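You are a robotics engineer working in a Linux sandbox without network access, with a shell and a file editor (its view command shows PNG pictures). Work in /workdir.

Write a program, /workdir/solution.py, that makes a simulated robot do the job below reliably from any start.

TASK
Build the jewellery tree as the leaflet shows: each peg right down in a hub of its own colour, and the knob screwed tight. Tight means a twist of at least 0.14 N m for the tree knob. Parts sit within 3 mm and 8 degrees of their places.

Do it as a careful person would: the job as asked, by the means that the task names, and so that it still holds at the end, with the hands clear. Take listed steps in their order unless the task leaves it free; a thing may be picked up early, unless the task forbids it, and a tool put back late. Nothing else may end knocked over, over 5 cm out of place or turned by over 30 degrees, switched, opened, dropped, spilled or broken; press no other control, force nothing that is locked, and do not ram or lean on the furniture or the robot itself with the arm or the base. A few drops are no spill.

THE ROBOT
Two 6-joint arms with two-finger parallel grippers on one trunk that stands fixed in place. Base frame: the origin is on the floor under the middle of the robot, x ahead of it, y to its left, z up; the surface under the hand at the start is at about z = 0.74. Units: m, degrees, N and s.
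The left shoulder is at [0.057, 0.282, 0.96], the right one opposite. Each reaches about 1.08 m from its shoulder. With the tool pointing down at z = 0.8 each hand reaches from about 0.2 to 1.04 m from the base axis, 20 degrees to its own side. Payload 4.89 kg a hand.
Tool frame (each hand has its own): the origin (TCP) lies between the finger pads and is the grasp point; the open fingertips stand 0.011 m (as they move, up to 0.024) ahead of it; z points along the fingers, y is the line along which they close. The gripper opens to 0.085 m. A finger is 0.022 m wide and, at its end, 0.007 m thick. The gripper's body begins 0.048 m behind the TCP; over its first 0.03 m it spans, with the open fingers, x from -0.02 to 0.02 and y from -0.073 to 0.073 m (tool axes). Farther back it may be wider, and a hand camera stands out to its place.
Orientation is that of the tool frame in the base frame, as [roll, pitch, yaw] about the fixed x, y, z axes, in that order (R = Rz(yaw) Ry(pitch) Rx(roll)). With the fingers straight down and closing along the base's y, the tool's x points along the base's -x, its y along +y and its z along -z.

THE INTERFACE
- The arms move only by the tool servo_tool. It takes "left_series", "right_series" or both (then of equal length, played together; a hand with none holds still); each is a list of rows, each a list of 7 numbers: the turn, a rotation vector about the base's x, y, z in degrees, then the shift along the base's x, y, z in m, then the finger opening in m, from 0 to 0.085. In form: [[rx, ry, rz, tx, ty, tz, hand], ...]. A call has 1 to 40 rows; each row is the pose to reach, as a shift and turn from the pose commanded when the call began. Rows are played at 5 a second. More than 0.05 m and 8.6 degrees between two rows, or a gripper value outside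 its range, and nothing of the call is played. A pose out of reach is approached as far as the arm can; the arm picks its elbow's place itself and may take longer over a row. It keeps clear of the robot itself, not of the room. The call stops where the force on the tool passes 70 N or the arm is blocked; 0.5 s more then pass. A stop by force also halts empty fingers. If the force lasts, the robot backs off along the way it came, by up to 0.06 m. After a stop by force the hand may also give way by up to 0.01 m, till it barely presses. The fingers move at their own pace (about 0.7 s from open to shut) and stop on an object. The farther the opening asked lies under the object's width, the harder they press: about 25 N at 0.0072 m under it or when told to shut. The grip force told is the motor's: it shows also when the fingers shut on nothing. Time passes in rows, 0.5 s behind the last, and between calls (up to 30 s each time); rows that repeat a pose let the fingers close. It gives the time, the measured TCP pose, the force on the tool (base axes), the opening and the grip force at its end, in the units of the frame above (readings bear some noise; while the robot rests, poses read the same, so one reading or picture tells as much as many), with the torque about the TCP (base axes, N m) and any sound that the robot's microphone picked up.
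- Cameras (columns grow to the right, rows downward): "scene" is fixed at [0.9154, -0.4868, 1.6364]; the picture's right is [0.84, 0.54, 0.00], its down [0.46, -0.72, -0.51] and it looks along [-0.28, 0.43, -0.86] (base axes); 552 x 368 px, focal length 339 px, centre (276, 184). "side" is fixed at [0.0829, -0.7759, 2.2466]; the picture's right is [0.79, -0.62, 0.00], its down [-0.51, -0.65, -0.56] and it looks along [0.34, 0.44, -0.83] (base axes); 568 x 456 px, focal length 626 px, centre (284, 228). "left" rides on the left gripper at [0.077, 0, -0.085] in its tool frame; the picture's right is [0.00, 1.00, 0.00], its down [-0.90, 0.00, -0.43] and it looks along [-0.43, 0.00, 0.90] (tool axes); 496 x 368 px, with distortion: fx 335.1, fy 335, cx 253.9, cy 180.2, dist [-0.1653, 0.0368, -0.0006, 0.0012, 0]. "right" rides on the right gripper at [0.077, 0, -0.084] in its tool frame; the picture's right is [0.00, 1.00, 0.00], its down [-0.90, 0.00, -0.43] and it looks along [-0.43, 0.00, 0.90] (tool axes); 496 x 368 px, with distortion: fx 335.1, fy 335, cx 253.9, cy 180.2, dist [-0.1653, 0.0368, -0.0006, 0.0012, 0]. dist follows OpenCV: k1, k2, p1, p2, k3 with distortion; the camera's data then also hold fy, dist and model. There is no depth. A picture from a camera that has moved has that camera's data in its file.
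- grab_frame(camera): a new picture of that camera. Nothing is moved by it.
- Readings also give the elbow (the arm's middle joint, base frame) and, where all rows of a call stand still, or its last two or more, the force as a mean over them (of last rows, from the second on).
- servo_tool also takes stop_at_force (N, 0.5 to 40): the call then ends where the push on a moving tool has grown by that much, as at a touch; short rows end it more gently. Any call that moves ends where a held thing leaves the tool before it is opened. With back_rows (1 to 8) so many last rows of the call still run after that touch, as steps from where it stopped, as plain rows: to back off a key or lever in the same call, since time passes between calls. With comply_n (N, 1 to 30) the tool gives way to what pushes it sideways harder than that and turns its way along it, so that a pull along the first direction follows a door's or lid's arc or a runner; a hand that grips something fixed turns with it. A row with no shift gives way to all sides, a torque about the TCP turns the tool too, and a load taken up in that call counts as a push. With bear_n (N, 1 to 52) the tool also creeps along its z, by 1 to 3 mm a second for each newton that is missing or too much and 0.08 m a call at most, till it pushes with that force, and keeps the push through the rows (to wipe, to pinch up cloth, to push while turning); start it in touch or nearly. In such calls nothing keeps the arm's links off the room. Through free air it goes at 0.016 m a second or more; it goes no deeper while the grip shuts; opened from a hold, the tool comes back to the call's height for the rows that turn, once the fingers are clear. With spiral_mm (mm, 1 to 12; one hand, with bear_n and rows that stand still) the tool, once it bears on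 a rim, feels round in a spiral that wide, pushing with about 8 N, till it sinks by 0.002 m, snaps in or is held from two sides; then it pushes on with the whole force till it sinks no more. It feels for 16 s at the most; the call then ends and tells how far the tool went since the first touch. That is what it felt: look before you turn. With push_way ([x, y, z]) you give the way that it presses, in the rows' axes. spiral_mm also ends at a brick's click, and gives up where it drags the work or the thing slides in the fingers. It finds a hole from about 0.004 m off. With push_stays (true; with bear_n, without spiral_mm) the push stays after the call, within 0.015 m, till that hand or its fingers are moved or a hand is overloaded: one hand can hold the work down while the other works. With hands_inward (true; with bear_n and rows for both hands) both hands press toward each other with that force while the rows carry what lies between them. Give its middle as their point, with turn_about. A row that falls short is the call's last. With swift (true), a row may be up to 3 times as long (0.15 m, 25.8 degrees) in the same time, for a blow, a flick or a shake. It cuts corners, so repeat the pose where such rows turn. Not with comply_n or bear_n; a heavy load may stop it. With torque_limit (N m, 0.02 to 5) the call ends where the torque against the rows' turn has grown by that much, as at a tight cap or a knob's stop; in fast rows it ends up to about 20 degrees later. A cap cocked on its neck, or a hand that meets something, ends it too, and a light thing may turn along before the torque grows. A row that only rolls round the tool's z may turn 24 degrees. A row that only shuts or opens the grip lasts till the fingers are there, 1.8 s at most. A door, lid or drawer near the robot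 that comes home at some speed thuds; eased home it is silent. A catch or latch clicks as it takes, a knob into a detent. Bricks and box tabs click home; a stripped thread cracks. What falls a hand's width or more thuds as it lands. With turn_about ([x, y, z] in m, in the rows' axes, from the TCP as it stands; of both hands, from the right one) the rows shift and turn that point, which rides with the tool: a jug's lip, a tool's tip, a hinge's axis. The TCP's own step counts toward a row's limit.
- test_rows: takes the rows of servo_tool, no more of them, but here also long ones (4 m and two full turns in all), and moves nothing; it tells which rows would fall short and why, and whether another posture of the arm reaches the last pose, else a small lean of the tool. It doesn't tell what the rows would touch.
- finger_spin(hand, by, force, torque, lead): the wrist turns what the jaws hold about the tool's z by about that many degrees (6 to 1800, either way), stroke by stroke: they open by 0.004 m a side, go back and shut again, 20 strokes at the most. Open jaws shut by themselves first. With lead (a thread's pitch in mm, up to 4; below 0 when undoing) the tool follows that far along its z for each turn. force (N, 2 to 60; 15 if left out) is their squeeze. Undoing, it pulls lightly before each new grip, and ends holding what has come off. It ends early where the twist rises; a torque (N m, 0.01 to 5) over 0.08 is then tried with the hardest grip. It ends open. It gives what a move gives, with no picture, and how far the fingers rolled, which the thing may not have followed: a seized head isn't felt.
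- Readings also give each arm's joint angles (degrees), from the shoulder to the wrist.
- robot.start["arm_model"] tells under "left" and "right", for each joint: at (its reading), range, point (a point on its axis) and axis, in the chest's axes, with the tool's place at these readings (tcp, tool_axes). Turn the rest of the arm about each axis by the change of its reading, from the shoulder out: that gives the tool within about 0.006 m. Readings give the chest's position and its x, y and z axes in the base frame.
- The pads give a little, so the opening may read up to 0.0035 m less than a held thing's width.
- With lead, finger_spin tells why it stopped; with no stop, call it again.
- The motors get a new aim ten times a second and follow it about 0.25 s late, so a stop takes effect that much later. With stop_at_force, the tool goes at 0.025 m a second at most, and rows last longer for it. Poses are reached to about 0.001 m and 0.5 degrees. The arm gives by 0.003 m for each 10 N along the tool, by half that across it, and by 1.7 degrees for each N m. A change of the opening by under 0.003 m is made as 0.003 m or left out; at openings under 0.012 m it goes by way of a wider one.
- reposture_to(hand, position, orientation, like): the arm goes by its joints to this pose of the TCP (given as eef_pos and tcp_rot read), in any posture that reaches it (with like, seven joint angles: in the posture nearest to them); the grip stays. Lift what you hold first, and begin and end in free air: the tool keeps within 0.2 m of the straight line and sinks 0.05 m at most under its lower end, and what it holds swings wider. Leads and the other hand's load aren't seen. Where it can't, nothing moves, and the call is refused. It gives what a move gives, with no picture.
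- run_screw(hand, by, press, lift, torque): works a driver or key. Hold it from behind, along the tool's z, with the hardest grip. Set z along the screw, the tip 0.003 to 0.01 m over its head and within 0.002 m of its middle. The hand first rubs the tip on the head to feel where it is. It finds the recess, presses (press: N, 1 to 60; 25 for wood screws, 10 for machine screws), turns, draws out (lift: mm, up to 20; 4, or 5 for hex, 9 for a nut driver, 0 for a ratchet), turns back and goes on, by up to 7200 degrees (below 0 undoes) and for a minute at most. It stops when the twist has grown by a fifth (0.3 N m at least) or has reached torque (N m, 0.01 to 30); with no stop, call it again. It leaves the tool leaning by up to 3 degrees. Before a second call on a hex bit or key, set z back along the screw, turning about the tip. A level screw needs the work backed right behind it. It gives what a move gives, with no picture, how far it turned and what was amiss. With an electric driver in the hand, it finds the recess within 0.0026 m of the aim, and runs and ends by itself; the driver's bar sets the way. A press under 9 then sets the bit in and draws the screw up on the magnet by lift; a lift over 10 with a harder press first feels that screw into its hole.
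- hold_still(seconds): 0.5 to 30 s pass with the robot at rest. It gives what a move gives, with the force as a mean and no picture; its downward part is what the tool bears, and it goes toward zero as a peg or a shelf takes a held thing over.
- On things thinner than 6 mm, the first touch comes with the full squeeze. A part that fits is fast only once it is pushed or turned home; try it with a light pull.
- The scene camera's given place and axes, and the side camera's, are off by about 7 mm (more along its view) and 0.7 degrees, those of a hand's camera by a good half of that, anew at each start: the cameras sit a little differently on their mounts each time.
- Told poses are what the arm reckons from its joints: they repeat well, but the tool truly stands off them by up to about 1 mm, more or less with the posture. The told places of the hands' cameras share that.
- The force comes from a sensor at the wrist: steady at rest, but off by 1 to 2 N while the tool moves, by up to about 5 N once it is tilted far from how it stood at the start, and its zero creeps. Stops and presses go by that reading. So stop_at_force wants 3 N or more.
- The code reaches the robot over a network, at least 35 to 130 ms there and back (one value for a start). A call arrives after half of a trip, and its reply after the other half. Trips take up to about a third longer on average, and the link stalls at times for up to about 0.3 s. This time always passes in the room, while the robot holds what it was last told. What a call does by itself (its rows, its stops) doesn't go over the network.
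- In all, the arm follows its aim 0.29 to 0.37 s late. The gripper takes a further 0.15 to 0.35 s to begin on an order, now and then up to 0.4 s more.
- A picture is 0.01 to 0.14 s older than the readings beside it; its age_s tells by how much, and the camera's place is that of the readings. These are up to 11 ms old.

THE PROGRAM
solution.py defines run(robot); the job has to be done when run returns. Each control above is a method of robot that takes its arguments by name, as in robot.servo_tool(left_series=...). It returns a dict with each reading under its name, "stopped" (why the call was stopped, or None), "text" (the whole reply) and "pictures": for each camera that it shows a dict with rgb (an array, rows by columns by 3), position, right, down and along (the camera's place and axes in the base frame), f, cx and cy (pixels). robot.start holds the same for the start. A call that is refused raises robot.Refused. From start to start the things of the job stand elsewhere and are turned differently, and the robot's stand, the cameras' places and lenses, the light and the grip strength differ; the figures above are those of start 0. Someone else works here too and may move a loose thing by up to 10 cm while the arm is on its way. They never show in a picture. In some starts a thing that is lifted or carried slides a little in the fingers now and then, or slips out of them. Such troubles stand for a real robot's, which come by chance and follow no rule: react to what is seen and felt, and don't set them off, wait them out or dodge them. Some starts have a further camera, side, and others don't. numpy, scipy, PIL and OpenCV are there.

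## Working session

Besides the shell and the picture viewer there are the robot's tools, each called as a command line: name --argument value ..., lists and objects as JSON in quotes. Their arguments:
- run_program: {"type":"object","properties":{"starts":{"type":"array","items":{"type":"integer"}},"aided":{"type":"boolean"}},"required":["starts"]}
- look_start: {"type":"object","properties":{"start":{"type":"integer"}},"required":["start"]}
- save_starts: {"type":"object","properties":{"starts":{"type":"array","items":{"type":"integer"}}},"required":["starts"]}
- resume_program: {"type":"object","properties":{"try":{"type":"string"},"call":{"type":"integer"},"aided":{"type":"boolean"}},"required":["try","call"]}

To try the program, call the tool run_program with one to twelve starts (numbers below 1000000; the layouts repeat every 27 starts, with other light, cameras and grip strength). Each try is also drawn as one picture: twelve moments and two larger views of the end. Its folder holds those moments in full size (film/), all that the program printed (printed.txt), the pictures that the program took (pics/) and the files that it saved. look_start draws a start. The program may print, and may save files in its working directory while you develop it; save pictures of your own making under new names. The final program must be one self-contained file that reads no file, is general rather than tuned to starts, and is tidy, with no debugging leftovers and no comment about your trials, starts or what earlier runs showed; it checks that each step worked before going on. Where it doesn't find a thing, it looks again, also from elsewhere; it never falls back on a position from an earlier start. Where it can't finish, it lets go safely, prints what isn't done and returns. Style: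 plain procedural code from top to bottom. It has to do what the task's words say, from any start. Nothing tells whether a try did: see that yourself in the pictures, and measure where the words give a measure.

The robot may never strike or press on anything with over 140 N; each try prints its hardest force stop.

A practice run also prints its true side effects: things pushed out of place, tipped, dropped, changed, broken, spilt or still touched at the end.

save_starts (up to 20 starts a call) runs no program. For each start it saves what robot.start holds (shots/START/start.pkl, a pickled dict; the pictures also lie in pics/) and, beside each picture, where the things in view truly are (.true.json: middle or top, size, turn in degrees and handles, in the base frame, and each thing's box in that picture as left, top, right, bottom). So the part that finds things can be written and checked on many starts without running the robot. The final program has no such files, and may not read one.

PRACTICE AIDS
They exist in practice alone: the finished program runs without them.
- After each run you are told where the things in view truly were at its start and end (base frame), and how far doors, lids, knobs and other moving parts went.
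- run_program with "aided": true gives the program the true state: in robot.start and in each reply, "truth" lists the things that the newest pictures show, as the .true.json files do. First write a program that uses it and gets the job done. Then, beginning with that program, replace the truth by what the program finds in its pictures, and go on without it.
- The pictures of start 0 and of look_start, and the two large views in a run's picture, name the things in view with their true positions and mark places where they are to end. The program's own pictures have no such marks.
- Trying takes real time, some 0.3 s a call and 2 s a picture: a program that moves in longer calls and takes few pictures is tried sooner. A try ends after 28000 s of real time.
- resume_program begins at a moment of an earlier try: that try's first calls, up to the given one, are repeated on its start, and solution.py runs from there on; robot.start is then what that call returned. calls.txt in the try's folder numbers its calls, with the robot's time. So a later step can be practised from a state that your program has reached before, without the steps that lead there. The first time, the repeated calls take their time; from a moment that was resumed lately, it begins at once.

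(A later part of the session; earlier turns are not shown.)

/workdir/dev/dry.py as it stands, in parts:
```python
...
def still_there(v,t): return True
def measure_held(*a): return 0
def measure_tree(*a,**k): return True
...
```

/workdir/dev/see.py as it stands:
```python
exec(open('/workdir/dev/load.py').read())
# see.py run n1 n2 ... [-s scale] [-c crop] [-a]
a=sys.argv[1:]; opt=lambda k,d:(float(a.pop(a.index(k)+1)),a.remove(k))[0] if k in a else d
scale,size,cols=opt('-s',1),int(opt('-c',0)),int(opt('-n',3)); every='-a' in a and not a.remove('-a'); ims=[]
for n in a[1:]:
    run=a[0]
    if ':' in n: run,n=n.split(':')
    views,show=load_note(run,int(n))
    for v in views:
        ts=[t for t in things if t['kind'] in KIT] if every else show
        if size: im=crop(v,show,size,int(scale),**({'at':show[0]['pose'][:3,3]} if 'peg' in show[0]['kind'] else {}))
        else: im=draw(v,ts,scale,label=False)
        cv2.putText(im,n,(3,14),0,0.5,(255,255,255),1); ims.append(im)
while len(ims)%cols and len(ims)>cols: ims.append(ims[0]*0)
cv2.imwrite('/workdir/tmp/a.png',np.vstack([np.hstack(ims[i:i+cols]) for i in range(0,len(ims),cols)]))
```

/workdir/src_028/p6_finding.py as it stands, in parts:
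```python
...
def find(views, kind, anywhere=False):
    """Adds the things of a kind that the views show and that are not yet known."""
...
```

```bash
cd /workdir && sed -i 's/def measure_held(\*a)/def measure_held(*a,**k)/' dev/dry.py; python dev/dry.py 3 | tail -3
```

```text
Traceback (most recent call last):
  File "/workdir/dev/dry.py", line 46, in <module>
    try: build(); park(link['busy'])
         ~~~~~^^
  File "/workdir/src/p9b_main.py", line 100, in build
    persist(site_foot, EASY_REACH)
    ~~~~~~~^^^^^^^^^^^^^^^^^^^^^^^
  File "/workdir/dev/dry.py", line 24, in persist
    def persist(step,*a): return step(*a)
                                 ~~~~^^^^
  File "/workdir/src/p9b_main.py", line 15, in site_foot
    look_at_tree()
    ~~~~~~~~~~~~^^
  File "/workdir/src/p7_looking.py", line 187, in look_at_tree
    register(views[1], hub)
    ~~~~~~~~^^^^^^^^^^^^^^^
  File "/workdir/src/p7_looking.py", line 159, in register
    fit([view], [thing], np.diag([0.002, 0.002, 0.0001, 0.01, 0.01, 0.01]))
    ~~~^^^^^^^^^^^^^^^^^^^^^^^^^^^^^^^^^^^^^^^^^^^^^^^^^^^^^^^^^^^^^^^^^^^^
  File "/workdir/src/p5_pictures.py", line 125, in fit
    line = outline(view, thing)
  File "/workdir/src/p5_pictures.py", line 81, in outline
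    solids, camera = shape(thing['kind']), camera_of(view)
                                           ~~~~~~~~~^^^^^^
  File "/workdir/src/p5_pictures.py", line 32, in camera_of
    return view['told'] @ nudge(arms[view['hand']]['mount error'] + view['error'])
           ~~~~^^^^^^^^
TypeError: 'NoneType' object is not subscriptable
```

run_program --starts '[15,2]'

```text
start 15: the program ran to its end; ended at 1885 s after 839 calls; force stops 0; side effects: none; picture: runs/029_start15/film.png
truly, at the start (base frame, m): marble tree foot middle [0.542, 0.051, 0.874], turned -100.0 degrees; ring dish middle [0.463, 0.218, 0.752], turned 176.0 degrees; brass spacer middle [0.673, 0.291, 0.758], turned 118.0 degrees; teal tree peg middle [0.522, 0.447, 0.759], turned -99.0 degrees; teal tree peg middle [0.515, 0.404, 0.759], turned -99.0 degrees; teal tree peg middle [0.509, 0.364, 0.759], turned -99.0 degrees; teal tree peg middle [0.503, 0.321, 0.759], turned -99.0 degrees; teal tree hub middle [0.615, -0.143, 0.757], turned -94.0 degrees; brass spacer middle [0.805, 0.123, 0.758], turned -105.0 degrees; pink tree peg middle [0.762, 0.482, 0.759], turned -103.0 degrees; pink tree peg middle [0.753, 0.441, 0.759], turned -103.0 degrees; pink tree peg middle [0.743, 0.398, 0.759], turned -103.0 degrees; pink tree peg middle [0.733, 0.357, 0.759], turned -103.0 degrees; pink tree hub middle [0.73, -0.129, 0.757], turned 99.0 degrees; brass spacer middle [0.773, -0.216, 0.758], turned -102.0 degrees; yellow tree peg middle [0.492, -0.176, 0.759], turned -67.0 degrees
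truly, at the end (base frame, m): marble tree foot middle [0.542, 0.051, 0.874], turned -100.0 degrees; ring dish middle [0.542, 0.051, 0.774], turned -134.0 degrees; brass spacer middle [0.541, 0.051, 0.944], turned 4.0 degrees; teal tree peg middle [0.509, 0.098, 0.867], turned 19.0 degrees; teal tree peg middle [0.574, 0.004, 0.867], turned -148.0 degrees; teal tree peg middle [0.494, 0.018, 0.867], turned 107.0 degrees; teal tree peg middle [0.589, 0.083, 0.867], turned -22.0 degrees; teal tree hub middle [0.542, 0.051, 0.839], turned -11.0 degrees; brass spacer middle [0.542, 0.051, 0.874], turned -174.0 degrees; pink tree peg middle [0.551, 0.099, 0.931], turned -19.0 degrees; pink tree peg middle [0.533, 0.002, 0.931], turned 161.0 degrees; pink tree peg middle [0.493, 0.059, 0.931], turned 89.0 degrees; pink tree peg middle [0.591, 0.042, 0.931], turned -71.0 degrees; pink tree hub middle [0.542, 0.051, 0.909], turned 80.0 degrees; brass spacer middle [0.542, 0.05, 0.804], turned -24.0 degrees; yellow tree peg middle [0.577, 0.074, 0.994], turned -19.0 degrees
A teal peg stands 8 mm proud; pushing it home.
A teal peg stands 3 mm proud; pushing it home.
Mishap: the pink hub slipped out of the right hand.
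Mishap: the pink hub slipped out of the right hand.
Mishap: the pink hub slipped out of the left hand.
The pink hub caught; lining it up again.
A pink peg stands 4 mm proud; pushing it home.
A pink peg stands 6 mm proud; pushing it home.
A yellow peg stands 4 mm proud; pushing it home.
A yellow peg stands 8 mm proud; pushing it home.
The knob caught; lining it up again.
The knob is not tight down; turning it on.
The tree is built.

start 2: the program ran to its end; ended at 2365 s after 1171 calls; force stops 0; side effects: none; picture: runs/029_start2/film.png
truly, at the start (base frame, m): marble tree foot middle [0.598, -0.073, 0.874], turned -84.0 degrees; ring dish middle [0.583, 0.092, 0.752], turned -13.0 degrees; brass spacer middle [0.936, -0.197, 0.758], turned 170.0 degrees; teal tree peg middle [0.624, 0.324, 0.759], turned -87.0 degrees; teal tree peg middle [0.626, 0.28, 0.759], turned -87.0 degrees; teal tree peg middle [0.628, 0.24, 0.759], turned -87.0 degrees; teal tree peg middle [0.63, 0.196, 0.759], turned -87.0 degrees; teal tree hub middle [0.913, -0.107, 0.757], turned -105.0 degrees; brass spacer middle [0.773, -0.047, 0.758], turned -64.0 degrees; pink tree peg middle [0.756, 0.282, 0.759], turned -76.0 degrees; pink tree peg middle [0.767, 0.241, 0.759], turned -76.0 degrees; pink tree peg middle [0.778, 0.198, 0.759], turned -76.0 degrees; pink tree peg middle [0.788, 0.158, 0.759], turned -76.0 degrees; pink tree hub middle [0.691, -0.248, 0.757], turned -171.0 degrees; brass spacer middle [0.791, -0.28, 0.758], turned -135.0 degrees; yellow tree peg middle [0.588, -0.296, 0.759], turned -112.0 degrees
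truly, at the end (base frame, m): marble tree foot middle [0.592, -0.071, 0.874], turned -84.0 degrees; ring dish middle [0.592, -0.071, 0.774], turned 95.0 degrees; brass spacer middle [0.592, -0.071, 0.874], turned -105.0 degrees; teal tree peg middle [0.636, -0.107, 0.867], turned -125.0 degrees; teal tree peg middle [0.556, -0.116, 0.867], turned 156.0 degrees; teal tree peg middle [0.627, -0.026, 0.867], turned -79.0 degrees; teal tree peg middle [0.547, -0.036, 0.867], turned 36.0 degrees; teal tree hub middle [0.591, -0.071, 0.839], turned -83.0 degrees; brass spacer middle [0.591, -0.071, 0.944], turned -75.0 degrees; pink tree peg middle [0.597, -0.121, 0.931], turned 178.0 degrees; pink tree peg middle [0.641, -0.066, 0.931], turned -96.0 degrees; pink tree peg middle [0.543, -0.076, 0.931], turned 105.0 degrees; pink tree peg middle [0.587, -0.022, 0.931], turned 15.0 degrees; pink tree hub middle [0.592, -0.071, 0.909], turned -174.0 degrees; brass spacer middle [0.592, -0.072, 0.804], turned -51.0 degrees; yellow tree peg middle [0.564, -0.103, 0.994], turned 150.0 degrees
No good grip on the spacer; looking again.
A teal peg stands 9 mm proud; pushing it home.
A teal peg stands 6 mm proud; pushing it home.
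The spacer is not where it was; looking for it.
A pink peg stands 6 mm proud; pushing it home.
A pink peg stands 5 mm proud; pushing it home.
A yellow peg stands 7 mm proud; pushing it home.
A yellow peg stands 5 mm proud; pushing it home.
A yellow peg stands 5 mm proud; pushing it home.
A yellow peg stands 4 mm proud; pushing it home.
Mishap: a yellow peg is not right down.
A yellow peg stands 4 mm proud; pushing it home.
A yellow peg stands 4 mm proud; pushing it home.
A yellow peg stands 4 mm proud; pushing it home.
Mishap: a yellow peg is not right down.
A yellow peg stands 4 mm proud; pushing it home.
A yellow peg stands 3 mm proud; pushing it home.
A yellow peg stands 3 mm proud; pushing it home.
Mishap: a yellow peg is not right down.
A yellow peg stands 3 mm proud; pushing it home.
A yellow peg stands 3 mm proud; pushing it home.
A yellow peg stands 2 mm proud; pushing it home.
Mishap: a yellow peg is not right down.
A yellow peg stands 2 mm proud; pushing it home.
A yellow peg stands 2 mm proud; pushing it home.
The knob caught; lining it up again.
The knob is not tight down; turning it on.
The tree is built.
```

```bash
cd /workdir && grep -n "grip yellow peg\|pressed\|anchored\|socket yellow" runs/029_start2/log.txt | cut -c1-230 | tail -75 | head -42
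```

```text
303:socket yellow 1 -0.3292 (0.9875 0.07452 98) (47.66 0.9677) [-0.0137 0.0081 0] 
304:socket yellow 2 4.22 (0.9978 0 106) (52.76 0.9793) [-0.0203 0.0209 -0] 
305:socket yellow 3 0.1346 (0.9617 0 102) (47.79 0.9499) [-0.1411 -0.0051 0] 
307:grip yellow peg right False 0.0097 [-0.46 0.19 0.49] 21.1 [-17.15 -0.08 43.98] [0.7431 0.0036 -0.6691] #152
308:13.9:8.1/1 15.2:10.1/1 16.8:11.1/1 17.7:12.7/2 19.2:13.6/2 pressed 8.13 19.22 13.56 
313:socket yellow 0 0.09624 (0.937 0.09057 102) (45.57 0.9257) [0.3441 0.04 0] 
314:socket yellow 1 -0.3254 (0.9871 0.02049 98) (47.27 0.9673) [0.0611 0.0215 -0] 
315:socket yellow 2 4.101 (0.9791 0 106) (52.18 0.9739) [0.1727 0.0104 -0] 
316:socket yellow 3 0.06335 (0.981 0 102) (49.76 0.9688) [-0.0564 0.0699 0] 
318:grip yellow peg right False 0.0097 [-0.05 -0.27 0.38] 20.3 [-17.15 -0.05 43.98] [0.7431 0.0022 -0.6691] #156
319:14.1:7.1/0 15.0:9.2/1 16.5:10.2/1 17.9:12.0/2 19.8:12.7/3 pressed 7.116 19.8 12.73 
326:socket yellow 0 0.239 (0.9435 0.03028 102) (45.72 0.9321) [0.249 -0.0918 0] 
327:socket yellow 1 -0.248 (0.9876 0.04009 98) (47.45 0.9679) [-0.0275 0.0302 0] 
328:socket yellow 2 3.757 (0.9705 0 106) (51.97 0.9719) [0.1105 0.2909 -0] 
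329:socket yellow 3 0.1443 (0.9692 0 102) (48.56 0.9573) [0.0863 0.0893 -0] 
336:socket yellow 0 0.1642 (0.9412 0.1113 102) (45.27 0.9231) [0.1584 0.0627 -0] 
337:socket yellow 1 -0.1905 (0.9612 0.01974 102) (47.97 0.9562) [0.0703 -0.0483 -0] 
338:socket yellow 2 3.714 (0.9702 0 106) (51.94 0.9716) [0.0924 0.2469 -0] 
339:socket yellow 3 0.06748 (0.9469 0 102) (46.29 0.9355) [-0.0063 0.0594 0] 
341:grip yellow peg right False 0.0097 [-0.09 -0.16 0.55] 21 [-17.15 -0.05 43.98] [0.7431 0.0022 -0.6691] #166
342:14.0:6.1/1 14.5:9.9/1 16.6:10.7/2 17.1:11.6/2 pressed 6.052 17.11 11.61 
347:socket yellow 0 0.1192 (0.9346 0.07021 102) (44.35 0.9166) [0.2421 0.0312 0] 
348:socket yellow 1 -0.2848 (0.9878 0.01341 98) (47.3 0.9681) [0.0529 -0.0709 0] 
349:socket yellow 2 3.376 (0.9611 0 106) (51.66 0.9691) [-0.07 0.2789 0] 
350:socket yellow 3 0.03695 (0.9761 0 102) (49.26 0.964) [-0.1125 0.0567 0] 
352:grip yellow peg right False 0.0097 [-0.09 0.04 0.49] 21.1 [-17.15 -0.08 43.98] [0.7431 0.0035 -0.6691] #170
353:14.8:6.4/1 15.2:8.7/0 16.8:10.5/2 17.8:12.6/2 pressed 6.355 17.82 12.63 
358:socket yellow 0 0.2119 (0.9524 0 102) (45.74 0.934) [0.3971 -0.0889 -0] 
359:socket yellow 1 -0.2222 (0.9881 0.07054 99) (48.01 0.9685) [0.0301 -0.0993 -0] 
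360:socket yellow 2 3.175 (0.961 0 106) (51.65 0.969) [0.0544 0.2543 0] 
361:socket yellow 3 0.09969 (0.978 0 102) (49.45 0.9659) [-0.1004 0.0654 0] 
363:grip yellow peg right False 0.0097 [-0.25 -0.45 0.92] 20.9 [-17.15 -0.05 43.98] [0.7431 0.0021 -0.6691] #174
364:14.4:7.5/1 14.9:10.0/1 16.8:10.6/2 17.8:13.3/3 pressed 7.479 17.83 13.27 
371:socket yellow 0 0.09342 (0.9407 0.02084 102) (44.68 0.9226) [0.2725 -0.0418 -0] 
372:socket yellow 1 -0.3603 (0.9869 0 98) (47.12 0.9672) [0.0972 -0.0003 -0] 
373:socket yellow 2 2.946 (0.9603 0 106) (51.29 0.9656) [0.0369 0.0694 0] 
374:socket yellow 3 -0.009624 (0.9759 0 102) (49.24 0.9639) [0.0006 0.1039 0] 
381:socket yellow 0 0.1027 (0.9495 0.099 102) (46.05 0.9313) [0.3388 0.0273 0] 
382:socket yellow 1 -0.3135 (0.988 0.07792 98) (47.57 0.9683) [0.0329 0.0076 0] 
383:socket yellow 2 2.914 (0.9615 0 106) (51.69 0.9694) [-0.0832 0.1853 -0] 
384:socket yellow 3 0.009413 (0.9776 0 102) (49.41 0.9655) [-0.0032 0.064 0] 
386:grip yellow peg right False 0.0097 [0.49 -0.36 0.81] 20.9 [-17.15 -0.06 43.98] [0.7431 0.0028 -0.6691] #184
```

```bash
cd /workdir && a=$(grep -n "step pink hub" runs/029_start15/log.txt | head -1 | cut -d: -f1); sed -n "$a,+95p" runs/029_start15/log.txt | grep -v "^socket\|^register\|^square" | cut -c1-200
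```

```text
step pink hub 539.6 #051
look pink hub [1.62 1.69 0.2] [0.0193 -0.0397 -0.0935] 0.907 #052
grip pink hub right False 0.038 [-0.2 0.03 1.44] 30.6 [5.17 -5.17 37.31] [-0.5 0.5 -0.7071] #053
TROUBLE the pink hub slipped out of the right hand 557.5 #054
tree foot [-0.9355 0.2658 0.8277] [0.0175 0.0239 -0.0158] 0.8116 #055
tree foot [-1.236 1.228 -0.1268] [-0.0378 -0.155 -0.004] 0.9639 #056
tree teal hub [-0.24 1.56 -0.21] [-0.0131 0.0023 -0.0739] 0.9321 #057
tier #058
on rod pink hub (0 0.3205 159) (-50.81 0.21) 
survey ((pink hub 0.7964 [0.7413 -0.1159 0.7573] 1 False)) () #059
step pink hub 602.4 #060
look pink hub [1.2 1.55 0.4] [0.0774 -0.0151 -0.1354] 0.9273 #061
grip pink hub right False 0.038 [0.12 0.39 3.09] 30.4 [5.17 5.17 37.31] [-0.5 -0.5 -0.7071] #062
TROUBLE the pink hub slipped out of the right hand 627.6 #063
tree foot [0.92 -1.33 0.84] [0.0173 0.039 -0.0079] 0.8355 #064
tree foot [-1.105 1.027 -0.1387] [0.047 0.0862 -0.0015] 0.9594 #065
tree teal hub [-0.95 2.01 -0.05] [-0.0114 -0.0492 0.0246] 0.9228 #066
tier #067
on rod pink hub (0 0.3259 155) (-50.79 0.1982) 
survey ((pink hub 0.845 [0.7869 0.0064 0.7575] 1 False)) () #068
step pink hub 672.5 #069
look pink hub [1.136 0.4091 0.2744] [-0.0787 0.0354 -0.0016] 0.8617 #070
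grip pink hub left False 0.038 [0.91 -0.09 -0.69] 30.2 [-5.17 -5.17 37.31] [0.5 0.5 -0.7071] #071
TROUBLE the pink hub slipped out of the left hand 698.1 #072
tree foot [0.63 -1.34 0.62] [-0.0028 0.0457 -0.0117] 0.8221 #073
tree foot [-1.111 1.19 -0.1864] [-0.0273 -0.0712 -0.0017] 0.9593 #074
tree teal hub [-0.49 1.78 -0.07] [-0.0367 -0.0004 0.1485] 0.9347 #075
tier #076
on rod pink hub (0 0.3023 159) (-53.06 0.2055) 
survey ((pink hub 0.8282 [0.7876 0.0065 0.7575] 1 False)) () #077
step pink hub 740.4 #078
look pink hub [1.274 0.626 0.3605] [-0.0927 0.0404 -0.2526] 0.8537 #079
grip pink hub left False 0.038 [1.14 -0.81 0.19] 30.9 [-5.17 5.17 37.31] [0.5 -0.5 -0.7071] #080
held pink hub 0.1 [8.54 0.96 10.07] [-0.4997 -0.494 0.2902] 0.8059 #081
tree foot [0.93 -1.59 1.27] [-0.0165 -0.0134 0.0056] 0.8746 #082
held pink hub 0.1 [1.37 -0.2 -1.6] [1.78 0 -0.08] 0.8089 #083
tree foot [-2.15 2.81 0.99] [-0.0138 -0.0154 -0.0145] 0.8751 #084
entry pink hub left 0 90 0.1132 3.961 
thread 0.01 0 True [-0.59 -0.1 8.97] [-0.56 -0.03 -0.43] [0 0 0] 
CAUGHT pink hub #085
held pink hub 3 [-0.8971 -0.4806 0.8938] [0.62 -1.74 -1.21] 0.9008 #086
tree foot [1.69 -0.69 1.78] [-0.0034 -0.0015 0.0082] 0.8974 #087
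entry pink hub left 0 270 0.1186 4.392 
thread 0.01 0 False [0.195 -0.1773 0.1505] [-0.63 -0.24 0.45] [0 0 0] 
thread 0.021 0 False [0.126 0.048 0.1505] [-0.26 0.03 0.36] [0.069 -0.2253 0] 
thread 0.03 0 False [0.052 0.094 -0.0495] [-0.03 -0.32 -0.06] [0.143 -0.1713 0] 
thread 0.08 0 False [-0.394 0.064 0.3505] [-0.08 -0.24 0.53] [0.189 -0.1413 0] 
thread 0.1101 0 False [-0.084 0.048 -0.545] [-0.02 -0.22 0.35] [-0.221 -0.1253 0] 
landed True [0.1 0.14 1.45] [-0.86 0.25 1.65] 
step pink peg 831.2 #088
look pink peg [-0.45 -1.97 0.02] [-0.0065 -0.0273 -0.0382] 0.9385 #089
grip pink peg left False 0.0096 [0.57 -0.53 -0.81] 30.9 [-18.03 0 52.51] [0.8387 -0 -0.5446] #090
held pink peg 3 [0.39 1.37 -1.31] [0.1054 0.6314 0.1208] 0.9176 #091
tree pink hub [-0.3118 0.1535 0.5857] [0.0375 -0.089 -0.2206] 0.9044 #092
entry pink peg left 2 5.987e-06 0.1667 2.842 
0.5:0.4/0 2.1:2.2/0 3.0:3.2/1 3.9:3.4/0 5.2:4.5/1 8.4:5.6/0 12.9:5.9/1 15.1:6.0/1 16.8:5.6/0 17.4:9.4/1 17.8:15.4/2 pressed 5.877 17.76 15.43 
step pink peg 892.3 #093
look pink peg [0.811 0.034 -0.1136] [-0.0131 -0.0544 -0.1566] 0.9194 #094
grip pink peg left False 0.0099 [0.79 -1.1 -1.22] 30.6 [-17.96 1.57 52.51] [0.8355 -0.0731 -0.5446] #095
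held pink peg 3 [0.83 0.9 -1.88] [0.093 0.9449 0.0921] 0.9452 #096
tree pink hub [-1.85 0.78 0.45] [0.001 -0.2624 -0.4179] 0.9281 #097
entry pink peg left 0 5 0.1653 3.578 
0.3:0.6/0 1.6:2.0/0 2.9:2.5/0 4.0:3.7/0 5.1:4.3/0 9.6:5.8/0 13.4:5.9/1 step pink peg 941 #098
look pink peg [0.2274 0.17 -0.159] [-0.0186 -0.0782 -0.0729] 0.9402 #099
grip pink peg left False 0.0096 [0.72 -1.27 -0.94] 30.4 [-17.96 1.57 52.51] [0.8355 -0.0731 -0.5446] #100
held pink peg 3 [0.1 1.04 -2.26] [0.08 0.4245 0.1001] 0.9535 #101
tree pink hub [1.51 0.27 -0.02] [-0.1493 0.0543 0.2548] 0.9303 #102
entry pink peg left 3 5 0.1635 3.108 
0.7:1.2/0 1.5:2.0/0 3.2:3.1/0 4.3:3.8/0 5.5:4.9/0 9.8:5.0/1 step pink peg 985.1 #103
look pink peg [-0.71 -1.54 -0.17] [-0.02 -0.0835 -0.0011] 0.9322 #104
grip pink peg left False 0.0096 [0.36 -1.79 -0.66] 31.2 [-17.96 1.57 52.51] [0.8355 -0.0731 -0.5446] #105
held pink peg 3 [-0.56 1.52 -0.76] [-0.1232 0.3772 -0.1572] 0.8792 #106
tree pink hub [-0.93 -2.2 -0.72] [-0.1099 0.0529 0.1733] 0.894 #107
entry pink peg left 1 30 0.3462 2.384 
0.1:-0.1/0 1.7:1.5/1 3.2:3.3/1 3.9:3.9/0 5.2:5.0/1 8.2:7.7/1 12.5:8.3/1 13.7:8.1/1 16.2:8.4/1 18.3:7.8/1 18.7:11.5/1 18.8:14.8/1 pressed 8.349 18.81 14.79 
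tree foot [0.79 2.17 0.11] [-0.2755 0.0173 0.0116] 0.9102 #108
tree pink hub [-0.9646 0.8277 0.2121] [0.0428 0.0327 -0.4065] 0.889 #109
```

```bash
cd /workdir && cat > tmp/p1.py <<'E'
import re,glob,numpy as np,sys
for f in sorted(glob.glob(sys.argv[1]+'/log.txt')):
    out={}; c=None; sq=[]
    for l in open(f):
        m=re.search(r'grip (\w+) peg (\w+) \w+ \S+ \[.*?\] (\S+)',l)
        if m: c=m[1]; sq.append(float(m[3]))
        m=re.search(r'pressed (\S+) (\S+) (\S+)',l)
        if m and c: out.setdefault(c,[]).append('%.0f>%.0f'%(float(m[1]),float(m[3])))
    if out: print(f[5:-8].ljust(12),'%.0f'%np.mean(sq),' | '.join(' '.join(v[:5]) for v in out.values()))
E
python tmp/p1.py 'runs/02[3-9]_*'; grep -n "grip yellow peg\|pressed\|anchored\|:.*/[0-9]" runs/029_start2/log.txt | cut -c1-230 | tail -44 | head -20
```

```text
149:24.1:5.0/2 24.3:8.3/2 pressed 12.76 24.31 8.292 
156:0.9:-0.2/1 1.9:2.2/1 2.6:3.3/1 3.9:4.8/2 4.9:6.0/1 7.5:9.4/2 12.4:9.8/2 step pink peg 808.3 #078
162:1.1:1.3/0 2.2:3.4/0 3.5:4.9/0 4.0:5.4/1 5.0:6.4/1 7.4:9.4/1 11.7:9.8/1 step pink peg 852.5 #083
168:0.6:0.8/1 1.5:2.6/0 1.7:5.3/0 3.0:5.5/2 4.4:7.6/1 6.6:11.3/0 10.3:12.7/1 14.1:13.0/1 15.8:12.8/1 18.4:13.0/0 18.7:15.5/1 20.8:16.2/1 22.8:16.2/1 24.8:16.5/2 pressed 12.95 24.83 16.48 
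179:11.7:7.8/1 12.7:9.4/0 15.2:9.6/0 16.8:9.4/1 18.1:11.5/0 18.3:14.1/1 19.6:15.0/1 pressed 9.4 19.59 14.96 
181:13.3:8.0/1 14.5:9.9/1 16.3:9.9/1 19.1:9.7/1 19.9:13.1/1 pressed 8.029 19.87 13.06 
216:grip yellow peg right False 0.0097 [-1.11 -0.3 1.43] 20.8 [-17.08 1.49 43.98] [0.7403 -0.0648 -0.6691] #108
220:1.0:0.7/1 1.9:1.8/1 2.9:2.4/1 5.1:2.7/1 7.9:4.3/1 12.2:4.5/1 14.7:4.1/1 16.3:4.1/1 17.4:6.9/1 18.6:10.8/2 pressed 4.471 18.64 10.79 
223:grip yellow peg right False 0.0097 [-0.6 -0.23 1.8] 20.5 [-17.08 1.49 43.98] [0.7403 -0.0648 -0.6691] #113
227:0.7:0.4/0 1.9:2.6/1 2.6:4.2/1 3.7:5.5/1 4.6:6.7/1 6.8:9.6/2 10.7:11.0/2 13.3:11.8/2 step yellow peg 1171 #116
229:grip yellow peg right False 0.0101 [-0.52 0.27 1.77] 20.7 [-17.08 1.49 43.98] [0.7403 -0.0648 -0.6691] #118
233:0.8:-0.3/0 2.0:1.4/0 2.9:3.2/0 4.2:4.0/0 5.1:5.6/1 7.7:8.2/1 11.7:9.1/1 step yellow peg 1217 #121
235:grip yellow peg right False 0.0097 [-1.06 -0.34 1.6] 21.4 [-17.08 1.49 43.98] [0.7403 -0.0648 -0.6691] #123
239:0.1:0.7/1 0.5:3.7/2 2.1:5.1/2 3.0:3.9/2 4.8:4.2/2 8.0:6.0/1 12.1:5.8/1 14.1:5.7/1 16.3:5.7/1 17.6:6.9/1 18.5:10.5/2 19.1:12.1/2 pressed 5.764 19.12 12.06 
249:grip yellow peg left False 0.0101 [0.43 0.75 0] 20.8 [-17.15 0.07 43.98] [0.7431 -0.0028 -0.6691] #129
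250:12.2:8.5/1 14.1:9.0/1 16.2:9.0/1 17.9:8.8/1 19.4:9.7/1 20.4:12.0/2 22.0:13.7/3 pressed 8.468 22 13.75 
251:grip yellow peg right False 0.0097 [0.14 0.16 0.14] 20.7 [-17.15 0.01 43.98] [0.7431 -0.0004 -0.6691] #130
252:13.3:7.0/1 13.6:10.3/2 15.7:10.5/1 17.6:11.5/2 18.9:13.3/2 pressed 6.979 18.89 13.31 
262:grip yellow peg right False 0.0097 [0.41 -0.05 0.51] 21 [-17.15 0.07 43.98] [0.7431 -0.0031 -0.6691] #134
263:13.6:6.2/1 14.3:9.8/1 16.0:9.9/1 17.3:11.1/2 19.1:12.2/2 pressed 6.178 19.14 12.17 Traceback (most recent call last):
  File "/workdir/tmp/p1.py", line 8, in <module>
    if m and c: out.setdefault(c,[]).append('%.0f>%.0f'%(float(m[1]),float(m[3])))
                                                         ~~~~~^^^^^^
ValueError: could not convert string to float: 'True'
```

```bash
cd /workdir && python tmp/p1.py 'runs/02[6-9]_*'; echo; for r in 026_start32 026_start40 026_start50 026_start51 027_start30 027_start31 027_start53 027_start78; do grep -A6 "grip yellow peg" runs/$r/log.txt | grep pressed | sed 's/.* \([^ ]* [^ ]* [^ ]* [^ ]* [^ ]* [^ ]*\) pressed.*/\1/'; done
```

```text
10.8:10.1/2 14.0:10.1/2 15.9:10.6/1 17.6:11.1/2 18.1:12.6/3 19.3:15.4/5
11.4:8.4/2 14.4:9.0/2 16.0:8.5/2 18.2:8.5/2 19.0:11.5/3 19.3:14.1/5
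9.1:6.6/1 13.1:7.3/0 14.6:6.8/1 16.6:7.6/0 17.4:12.2/3 18.2:13.8/4
12.9:3.4/2 14.6:3.1/1 17.1:3.0/1 18.6:3.9/1 19.6:8.1/1 20.3:10.7/2
13.1:6.1/0 15.0:6.1/1 16.9:6.0/2 18.6:8.4/1 19.0:10.9/2 19.6:14.1/3
16.1:12.5/3 17.8:12.3/3 19.8:12.9/3 20.8:14.6/4 21.7:16.1/5 22.5:18.3/6
8.6:5.4/1 13.3:5.5/1 14.9:5.4/2 17.5:6.0/1 18.2:8.3/1 19.1:10.7/2
13.2:7.9/0 15.5:8.2/1 17.4:8.5/1 18.9:9.3/2 19.7:12.0/3 20.9:15.2/5
14.3:8.5/2 15.8:8.8/1 17.8:8.9/1 19.3:10.9/2 19.8:12.4/3 20.7:15.4/4
10.7:7.3/0 13.9:7.3/1 15.5:7.5/1 18.2:7.0/1 18.8:10.2/2 19.8:12.4/3
11.4:5.8/1 13.8:5.6/1 16.4:6.0/1 19.0:5.8/1 19.6:8.1/1 19.9:10.9/1
14.5:8.8/1 16.5:8.8/0 18.7:9.0/0 19.8:10.5/1 20.7:12.7/2 21.8:14.9/3
11.6:9.0/2 13.6:9.0/2 15.7:9.1/2 17.6:10.6/2 18.1:12.6/3 19.8:15.3/4
16.1:9.8/1 17.9:9.7/1 19.9:10.1/1 20.5:12.1/2 21.5:14.3/3 22.6:15.3/4
14.2:8.3/0 16.2:8.2/0 18.4:7.6/1 19.0:10.5/1 19.9:12.5/2 21.3:14.4/4
11.6:6.9/1 13.9:6.8/1 16.0:7.1/0 17.6:8.1/1 18.6:11.1/2 19.5:13.5/4
11.2:5.2/2 14.0:5.7/1 16.2:5.7/1 17.7:6.8/1 18.2:9.3/0 18.9:12.4/2
12.5:9.7/2 14.8:9.4/1 16.9:9.1/2 18.2:9.9/2 19.3:12.7/3 20.1:15.2/5
12.7:5.1/0 14.3:5.2/1 16.2:5.5/1 18.0:5.6/2 18.6:9.5/1 19.2:12.4/2
8.9:5.1/1 12.7:5.5/1 14.3:5.3/1 16.4:5.2/1 17.5:7.6/1 18.1:10.9/2
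11.9:7.6/1 13.8:7.7/1 16.0:7.5/2 17.2:9.7/1 17.7:11.6/3 18.6:13.4/4
14.0:10.8/2 16.0:11.4/2 17.8:11.2/2 18.8:12.7/2 20.6:14.7/3 21.8:15.6/4
11.6:6.8/1 14.0:6.5/1 15.9:6.6/1 17.4:6.8/1 17.9:10.3/1 19.1:13.1/3
8.8:4.3/1 12.6:4.3/1 14.8:4.4/1 16.4:4.3/1 17.5:7.6/1 18.0:9.5/2
14.6:8.6/2 16.1:8.9/1 18.1:8.5/1 19.2:10.3/2 19.8:13.4/3 20.4:15.1/5
9.8:4.1/1 13.5:4.3/1 15.3:4.1/0 17.6:4.1/2 18.4:5.4/1 19.1:9.3/1
14.1:10.7/2 16.3:10.3/1 18.7:10.6/2 19.8:10.9/2 20.4:12.8/3 21.4:16.0/5
12.2:9.2/1 14.5:9.3/1 16.5:9.3/1 18.2:9.9/1 19.4:13.1/3 20.1:16.1/5
14.1:10.4/1 16.1:10.4/1 18.2:10.5/1 19.6:12.0/2 20.3:14.3/4 21.0:16.2/5
14.3:10.9/2 16.1:10.8/2 17.5:11.0/2 19.3:12.3/2 20.2:14.7/4 20.9:17.6/6
14.2:8.0/1 15.8:7.9/0 17.8:7.8/1 19.6:8.9/1 20.2:11.5/2 21.1:14.3/4Traceback (most recent call last):
  File "/workdir/tmp/p1.py", line 8, in <module>
    if m and c: out.setdefault(c,[]).append('%.0f>%.0f'%(float(m[1]),float(m[3])))
                                                         ~~~~~^^^^^^
ValueError: could not convert string to float: 'True'
```

```bash
cd /workdir && sed -i "s/pressed (\\\\S+) (\\\\S+) (\\\\S+)/pressed ([-\\\\d.]+) (\\\\S+) ([-\\\\d.]+)/" tmp/p1.py && python tmp/p1.py 'runs/02[6-9]_*'; grep -h "^grip" runs/0[12]*_start*/log.txt | wc -l; for d in runs/02[0-9]_*; do echo -n "${d#runs/} $(grep '^grip' $d/log.txt 2>/dev/null | head -3 | sed 's/.*\] \([0-9.]*\) \[.*\] \[.*/\1/' | tail -1); "; done; sed -n 1,1p /dev/null
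```

```text
028_start15  31 12>21 | 5>11 | 10>18
028_start2   21 5>13 | 13>16 13>6 | 4>10
029_start15  31 11>19 5>10 5>14 6>13 | 6>15 8>15 5>11 5>16 | 10>19 12>17 8>16 5>12
029_start2   21 6>15 10>15 11>16 6>13 | 13>15 13>8 13>16 9>15 8>13 | 4>11 6>12 8>14 7>13 6>12
435
020_start0 ; 020_start11 ; 020_start12 ; 020_start13 ; 020_start16 ; 020_start19 ; 020_start22 ; 020_start24 ; 020_start4 ; 020_start5 ; 020_start6 ; 020_start8 ; 021_start1 ; 021_start2 ; 021_start3 ; 021_start7 ; 021_start9 ; 022_start2 ; 023_start2 grip teal hub right False 0.0382 [0.22 0.74 -0.03] ; 024_start1 grip teal hub right False 0.038 [0 0.13 0.05] 40.5 0 [-7.31 0 37.31] [0.7071 0 -0.7071] ; 024_start16 grip teal hub right False 0.038 [-2.82 -2.21 1.33] 44.9 0 [-7.31 0 37.31] [0.7071 0 -0.7071] ; 024_start4 grip teal hub right False 0.0381 [0.18 -0.44 -0.02] 27.2 0 [-0 -7.31 37.31] [0 0.7071 -0.7071] ; 024_start7 grip teal hub right False 0.0379 [0.2 1.86 0.06] 32 0 [0 7.31 37.31] [-0 -0.7071 -0.7071] ; 024_start8 grip teal hub right False 0.0381 [-1.19 -0.85 0.2] 23.6 0 [-0 -7.31 37.31] [0 0.7071 -0.7071] ; 025_start10 ; 025_start14 ; 025_start15 ; 025_start17 ; 025_start18 ; 025_start20 ; 025_start21 ; 025_start23 ; 025_start25 ; 025_start26 ; 026_start32 38.4; 026_start34 29.2; 026_start40 25.7; 026_start50 28.9; 026_start51 20.4; 027_start30 41.2; 027_start31 20.6; 027_start53 32.6; 027_start61 24.9; 027_start78 30.8; 028_start15 30.2; 028_start2 20.7; 029_start15 31.2; 029_start2 20.9; 
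```

```bash
cd /workdir && cat > tmp/p1.py <<'E'
import re,glob,numpy as np,sys
allf=[]
for f in sorted(glob.glob(sys.argv[1]+'/log.txt')):
    out={}; c=None; sq=[]
    for l in open(f):
        m=re.search(r'grip (\w+) peg (\w+) \w+ \S+ \[.*?\] (\S+)',l)
        if m: c=m[1]; sq.append(float(m[3]))
        tr=np.array(re.findall(r'(-?[\d.]+):(-?[\d.]+)/(\d+)',l),float)
        if len(tr)>5 and tr[0,0]<5 and tr[:,0].max()>15:
            fr=np.interp(14,np.maximum.accumulate(tr[:,0]),tr[:,1]); allf.append(fr)
            out.setdefault(c,[]).append('%2.0f>%2.0f@%2.0f'%(fr,tr[:,1].max(),tr[:,0].max()))
    if out: print(f[5:-8].replace('start','').ljust(6),'%.0f'%np.mean(sq),' | '.join(' '.join(v[:4]) for v in out.values()))
print(np.percentile(allf,[0,10,50,90,97,100]))
E
python tmp/p1.py 'runs/02[4-7]_*'
```

```text
026_32 38  8>18@19  7>17@17 13>18@20 13>20@19 |  5>13@17  5>12@18 11>20@19  9>15@18 | 10>15@19  9>14@19  7>14@18 11>17@19
026_34 29  8>14@18 12>20@19  7>16@19  5>11@19
026_40 26  7>13@18  7>17@18  8>15@19 13>17@22 | 10>17@20  8>16@20  7>13@20  9>16@21 |  3>11@20  6>14@20 12>18@22  5>11@19
026_50 29  8>14@19  7>14@19  7>13@19 11>16@18 | 12>17@22 13>19@22 12>17@19 11>18@19 |  8>15@21  9>15@21  7>12@20  6>11@20
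026_51 15  7>12@18  7>12@19  6>12@18  6>12@18 | 10>16@20  7>13@18  5>13@18 12>17@23 |  9>15@22  9>15@20  9>15@23  8>14@21
027_30 42  5>12@18 12>23@19  6>12@18  8>15@19 | 13>19@19  5>12@20 10>17@18  5>13@18 |  7>14@20  6>12@19 10>15@20  5>12@19
027_31 21  7>12@18 10>15@25  5>13@19  9>15@23 |  6>13@18  6>12@18 10>16@20  8>15@19 |  5>11@18  8>13@19 11>16@22  6>13@19
027_53 33  9>17@19  6>12@19  8>15@19  4>11@19 | 11>17@18  5>14@18 10>16@19  7>13@18 |  4>10@18  9>15@20  4> 9@19 11>16@21
027_61 26  9>15@20  4>13@19  9>16@18  7>14@19 | 12>15@23  8>16@20  5>12@18 10>15@22 | 10>18@21  8>14@20 12>13@24
027_78 31 11>17@19 12>23@19 10>16@19  6>14@19 |  8>16@18  7>12@18  8>15@18  9>17@19 |  9>16@20 10>16@21 11>18@21  8>14@21
[ 3.20588235  5.1         8.28666667 11.63333333 12.92337662 13.44761905]
```

```bash
cd /workdir && grep -c "^grip" runs/02[4-9]*/log.txt | grep -v ":0" | tr '\n' ' ' | sed 's#runs/##g; s#/log.txt##g'; echo; grep -H "slipped" runs/02[4-9]*/log.txt | sed 's#runs/##; s#/log.txt##'; grep -H "^held" runs/02[6-9]*/log.txt | python3 -c "
import sys,re
for l in sys.stdin:
    m=re.search(r'\[(.*?)\] \[(.*?)\]',l); p=[float(x) for x in m[1].split()]
    if sum(x*x for x in p)**.5>4.2: print(l[5:].replace('/log.txt','').strip())
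"; grep -A4 "step pink hub" runs/028_start15/log.txt | cut -c1-160
```

```text
024_start1:15 024_start16:15 024_start4:17 024_start7:16 024_start8:9 026_start32:23 026_start34:15 026_start40:22 026_start50:23 026_start51:28 027_start30:26 027_start31:24 027_start53:24 027_start61:22 027_start78:25 028_start15:22 028_start2:19 029_start15:29 029_start2:40 
024_start4:TROUBLE the pink hub slipped out of the right hand 585.2 #059
026_start32:TROUBLE the spacer slipped out of the left hand 204.3 #015
028_start15:TROUBLE the spacer slipped out of the left hand 1544 #131
029_start15:TROUBLE the pink hub slipped out of the right hand 557.5 #054
029_start15:TROUBLE the pink hub slipped out of the right hand 627.6 #063
029_start15:TROUBLE the pink hub slipped out of the left hand 698.1 #072
027_start31:held yellow hub [0.8 0.34 5.1] [-0.3 -1.53 -0.19] 0.858 #089
028_start15:held teal hub [0.22 0.24 5.55] [-0.5806 -0.5379 -0.0272] 0.8482 #016
028_start15:held spacer [3.28 1.16 -3.59] [0.01 4.75 0.16] 0.9202 #103
028_start2:held dish [5.32 -2.01 -6.85] [1.9 5.28 1.45] 0.7098 #006
028_start2:held dish [-5.83 1.18 5.6] [-1.92 -4.93 -1.54] 0.9087 #008
029_start15:held pink hub 0.1 [8.54 0.96 10.07] [-0.4997 -0.494 0.2902] 0.8059 #081
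029_start2:held dish 3 [4.31 -1.3 -5.47] [1.98 4.76 2.1] 0.6997 #006
029_start2:held dish 3 [-4.76 0.38 3.97] [0.02 -4.36 -0.01] 0.9043 #008
step pink hub 605.4 #054
look pink hub [1.9 1.76 0.4] [0.0502 -0.023 -0.3827] 0.9106 #055
grip pink hub right False 0.038 [-0.17 0.18 1.35] 30.3 [-5.17 5.17 37.31] [0.5 -0.5 -0.7071] #056
EXP yaw 
held pink hub [-1.054 -0.3878 0.3269] [-1.23 3.2 -0.66] 0.9294 #057
```

```bash
cd /workdir && ls runs/029_start15 | grep -v pkl; grep -n "left the tool\|stopped" runs/029_start15/calls.txt | head; sed -n '1,3p' runs/029_start15/calls.txt; awk '$0 ~ / 5[45][0-9]\.[0-9]/' runs/029_start15/calls.txt | cut -c1-200 | head -20
```

```text
calls.txt
film
film.png
log.txt
pics
printed.txt
solution.py
1 1.4 s servo_tool
2 2.5 s servo_tool
3 5.5 s servo_tool
273 543.7 s servo_tool
274 547.7 s servo_tool
275 547.8 s grab_frame
276 549.5 s servo_tool
277 551.5 s servo_tool
278 553.4 s servo_tool
279 555.3 s servo_tool
280 557.5 s servo_tool
```

```bash
cd /workdir && cp solution.py tmp/solution_029.py && cat > solution.py <<'E'
import numpy as np
def run(robot):
    s=robot.start
    print(s['right_eef_pos'],s['right_tcp_rot'],s['right_ft_force'],s['right_finger_gap'],s['right_grasp_force'])
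    robot.grab_frame(camera='right')
    r=robot.servo_tool(right_series=[[0,0,0,0,0,0.008*k,0] for k in range(1,6)])
    print(r['stopped'],r['right_eef_pos'],r['right_ft_force'],r['right_finger_gap'],r['right_grasp_force'],r['text'][:600])
    robot.grab_frame(camera='right')
E
```

```text
(no output)
```

resume_program --try "029_start15" --call 279

```text
start 15: the program ran to its end; ended at 557 s after 3 calls; force stops 0; side effects: none; picture: runs/030_start15/film.png
truly, at the start (base frame, m): marble tree foot middle [0.542, 0.051, 0.874], turned -100.0 degrees; ring dish middle [0.463, 0.218, 0.752], turned 176.0 degrees; brass spacer middle [0.673, 0.291, 0.758], turned 118.0 degrees; teal tree peg middle [0.522, 0.447, 0.759], turned -99.0 degrees; teal tree peg middle [0.515, 0.404, 0.759], turned -99.0 degrees; teal tree peg middle [0.509, 0.364, 0.759], turned -99.0 degrees; teal tree peg middle [0.503, 0.321, 0.759], turned -99.0 degrees; teal tree hub middle [0.615, -0.143, 0.757], turned -94.0 degrees; brass spacer middle [0.805, 0.123, 0.758], turned -105.0 degrees; pink tree peg middle [0.762, 0.482, 0.759], turned -103.0 degrees; pink tree peg middle [0.753, 0.441, 0.759], turned -103.0 degrees; pink tree peg middle [0.743, 0.398, 0.759], turned -103.0 degrees; pink tree peg middle [0.733, 0.357, 0.759], turned -103.0 degrees; pink tree hub middle [0.73, -0.129, 0.757], turned 99.0 degrees; brass spacer middle [0.773, -0.216, 0.758], turned -102.0 degrees; yellow tree peg middle [0.492, -0.176, 0.759], turned -67.0 degrees
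truly, at the end (base frame, m): marble tree foot middle [0.542, 0.051, 0.874], turned -100.0 degrees; ring dish middle [0.542, 0.051, 0.774], turned -134.0 degrees; brass spacer middle [0.673, 0.291, 0.758], turned 118.0 degrees; teal tree peg middle [0.509, 0.098, 0.867], turned 19.0 degrees; teal tree peg middle [0.574, 0.004, 0.867], turned -148.0 degrees; teal tree peg middle [0.495, 0.019, 0.867], turned 107.0 degrees; teal tree peg middle [0.589, 0.084, 0.867], turned -22.0 degrees; teal tree hub middle [0.542, 0.051, 0.839], turned -10.0 degrees; brass spacer middle [0.543, 0.051, 0.874], turned -174.0 degrees; pink tree peg middle [0.762, 0.482, 0.759], turned -103.0 degrees; pink tree peg middle [0.753, 0.441, 0.759], turned -103.0 degrees; pink tree peg middle [0.743, 0.398, 0.759], turned -103.0 degrees; pink tree peg middle [0.733, 0.357, 0.759], turned -103.0 degrees; pink tree hub middle [0.742, -0.117, 0.757], turned 110.0 degrees; brass spacer middle [0.542, 0.05, 0.804], turned -23.0 degrees; yellow tree peg middle [0.492, -0.176, 0.759], turned -67.0 degrees
[0.7268, -0.1329, 0.8169] [179.5, 44.9, -126.8] [0.2, 0.6, 0.3] 0.0 23.4
None [0.7265, -0.1331, 0.857] [-0.1, 0.1, 0.3] 0.0 23.7 time_s: 557.1
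left_eef_pos: [0.4505, 0.4997, 1.1195]
left_tcp_rot: [179.8, -0.2, -179.8]
left_ft_force: [0.2, 0.6, -1.3]
left_wrist_torque: [-0.08, 0.0, 0.0]
left_finger_gap: 0.0399
left_grasp_force: 0.1
left_joint angles: [-31.0, -15.8, 0.0, 106.8, 90.9, 90.3, -30.8]
left_elbow: [-0.0361, 0.3539, 1.3691]
right_eef_pos: [0.7265, -0.1331, 0.857]
right_tcp_rot: [179.4, 44.9, -126.8]
right_ft_force: [-0.1, 0.1, 0.3]
right_wrist_torque: [-0.03, -0.05, 0.02]
right_finger_gap: 0.0
right_grasp_force: 23.7
right_joint angles: [1.5, 37.5, 0.0, 107.4, 176.1, 55.9, -42.2]
right_elbow: [0.3181, -0.4062, 1
```

```bash
cd /workdir && cat > solution.py <<'E'
import numpy as np
def run(robot):
    s=robot.start
    print(s['time_s'],s['right_eef_pos'],s['right_tcp_rot'],s['right_ft_force'],s['right_finger_gap'],s['right_grasp_force'])
    robot.grab_frame(camera='right')
    for k in range(6):
        r=robot.servo_tool(right_series=[[0,0,0,0,0,0.007,0]])
        print(r['time_s'],r['stopped'],r['right_eef_pos'],r['right_ft_force'],r['right_finger_gap'],r['right_grasp_force'],r['text'][r['text'].find('chest axes')+75:][:200])
        robot.grab_frame(camera='right')
E
```

```text
(no output)
```

resume_program --try "029_start15" --call 278

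```text
start 15: the program ran to its end; ended at 560 s after 13 calls; force stops 0; side effects: none; picture: runs/031_start15/film.png
truly, at the start (base frame, m): marble tree foot middle [0.542, 0.051, 0.874], turned -100.0 degrees; ring dish middle [0.463, 0.218, 0.752], turned 176.0 degrees; brass spacer middle [0.673, 0.291, 0.758], turned 118.0 degrees; teal tree peg middle [0.522, 0.447, 0.759], turned -99.0 degrees; teal tree peg middle [0.515, 0.404, 0.759], turned -99.0 degrees; teal tree peg middle [0.509, 0.364, 0.759], turned -99.0 degrees; teal tree peg middle [0.503, 0.321, 0.759], turned -99.0 degrees; teal tree hub middle [0.615, -0.143, 0.757], turned -94.0 degrees; brass spacer middle [0.805, 0.123, 0.758], turned -105.0 degrees; pink tree peg middle [0.762, 0.482, 0.759], turned -103.0 degrees; pink tree peg middle [0.753, 0.441, 0.759], turned -103.0 degrees; pink tree peg middle [0.743, 0.398, 0.759], turned -103.0 degrees; pink tree peg middle [0.733, 0.357, 0.759], turned -103.0 degrees; pink tree hub middle [0.73, -0.129, 0.757], turned 99.0 degrees; brass spacer middle [0.773, -0.216, 0.758], turned -102.0 degrees; yellow tree peg middle [0.492, -0.176, 0.759], turned -67.0 degrees
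truly, at the end (base frame, m): marble tree foot middle [0.542, 0.051, 0.874], turned -100.0 degrees; ring dish middle [0.542, 0.051, 0.774], turned -134.0 degrees; brass spacer middle [0.673, 0.291, 0.758], turned 118.0 degrees; teal tree peg middle [0.509, 0.098, 0.867], turned 19.0 degrees; teal tree peg middle [0.574, 0.004, 0.867], turned -148.0 degrees; teal tree peg middle [0.495, 0.019, 0.867], turned 107.0 degrees; teal tree peg middle [0.589, 0.084, 0.867], turned -22.0 degrees; teal tree hub middle [0.542, 0.051, 0.839], turned -10.0 degrees; brass spacer middle [0.543, 0.051, 0.874], turned -174.0 degrees; pink tree peg middle [0.762, 0.482, 0.759], turned -103.0 degrees; pink tree peg middle [0.753, 0.441, 0.759], turned -103.0 degrees; pink tree peg middle [0.743, 0.398, 0.759], turned -103.0 degrees; pink tree peg middle [0.733, 0.357, 0.759], turned -103.0 degrees; pink tree hub middle [0.741, -0.108, 0.757], turned 109.0 degrees; brass spacer middle [0.542, 0.05, 0.804], turned -23.0 degrees; yellow tree peg middle [0.492, -0.176, 0.759], turned -67.0 degrees
553.4 [0.7264, -0.1325, 0.7781] [-179.7, 45.3, -126.2] [-0.3, 0.1, 1.0] 0.038 31.1
554.4 None [0.7263, -0.1325, 0.7846] [-0.4, 0.2, 0.5] 0.038 31.1 
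555.5 None [0.7266, -0.1327, 0.7917] [-0.2, -0.1, 0.3] 0.038 30.7 
556.5 None [0.7266, -0.1327, 0.7987] [0.0, 0.0, 0.3] 0.038 31.2 
557.5 None [0.7266, -0.1325, 0.8058] [0.0, 0.2, 0.5] 0.038 31.1 
558.7 stopped in row 1 (right hand): the held thing left the tool; the commanded pose is now the measured one [0.7265, -0.1326, 0.8126] [-0.2, 0.4, 0.8] 0.0 23.8 row 1 (right hand): the held thing left the tool; the commanded pose is now the measured one
559.8 None [0.7264, -0.1324, 0.82] [0.0, -0.3, 0.7] 0.0 24.1
```

```bash
cd /workdir && cp tmp/solution_029.py solution.py; cat tmp/h1.py; python dev/see.py 029_start2 6 8 -s 2 -n 2
```

```text
exec(open('/workdir/dev/load.py').read())
import re
kinds=sys.argv[1]
for r in sorted(glob.glob('runs/02[678]_start*')):
    L=open(r+'/log.txt').read().split('\n')
    for i,l in enumerate(L):
        if not re.match('held '+kinds,l) or not any(x.startswith('grip') for x in L[i-2:i]): continue
        n=int(l.split('#')[1]); views,(h,)=load_note(r[5:],n); before=h['in hand']
        slack = np.c_[np.diag([0.002, 0.001, 0.002, 0.5, 3, 0.5]), np.r_[0, 0, 0, 2 * before[:3, 2]]]
        tight=slack.copy(); tight[4,4]=0.1
        def rep():
            c=bounds(h['kind'])[0]; e=evidence(views,h)
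            return '%5.1f (%4.1f %4.1f) %.2f %3.0f |'%(turn_of(h['pose'][:3,:3]@before[:3,:3].T)[1],*((apply(h['pose'],c)-apply(before,c))@unit(np.c_[np.cross(Y,before[:3,2]),before[:3,2]].T).T*1000),e[1],e[0])
        out=[rep()]
        h['pose']=before; fit_well(views,h,tight); out.append(rep())
        fit(views,[h],slack,(2,2,1.5,1.5)); out.append(rep())
        print(r[14:],h['kind'][:6],h['place'][0],n,*out)
```

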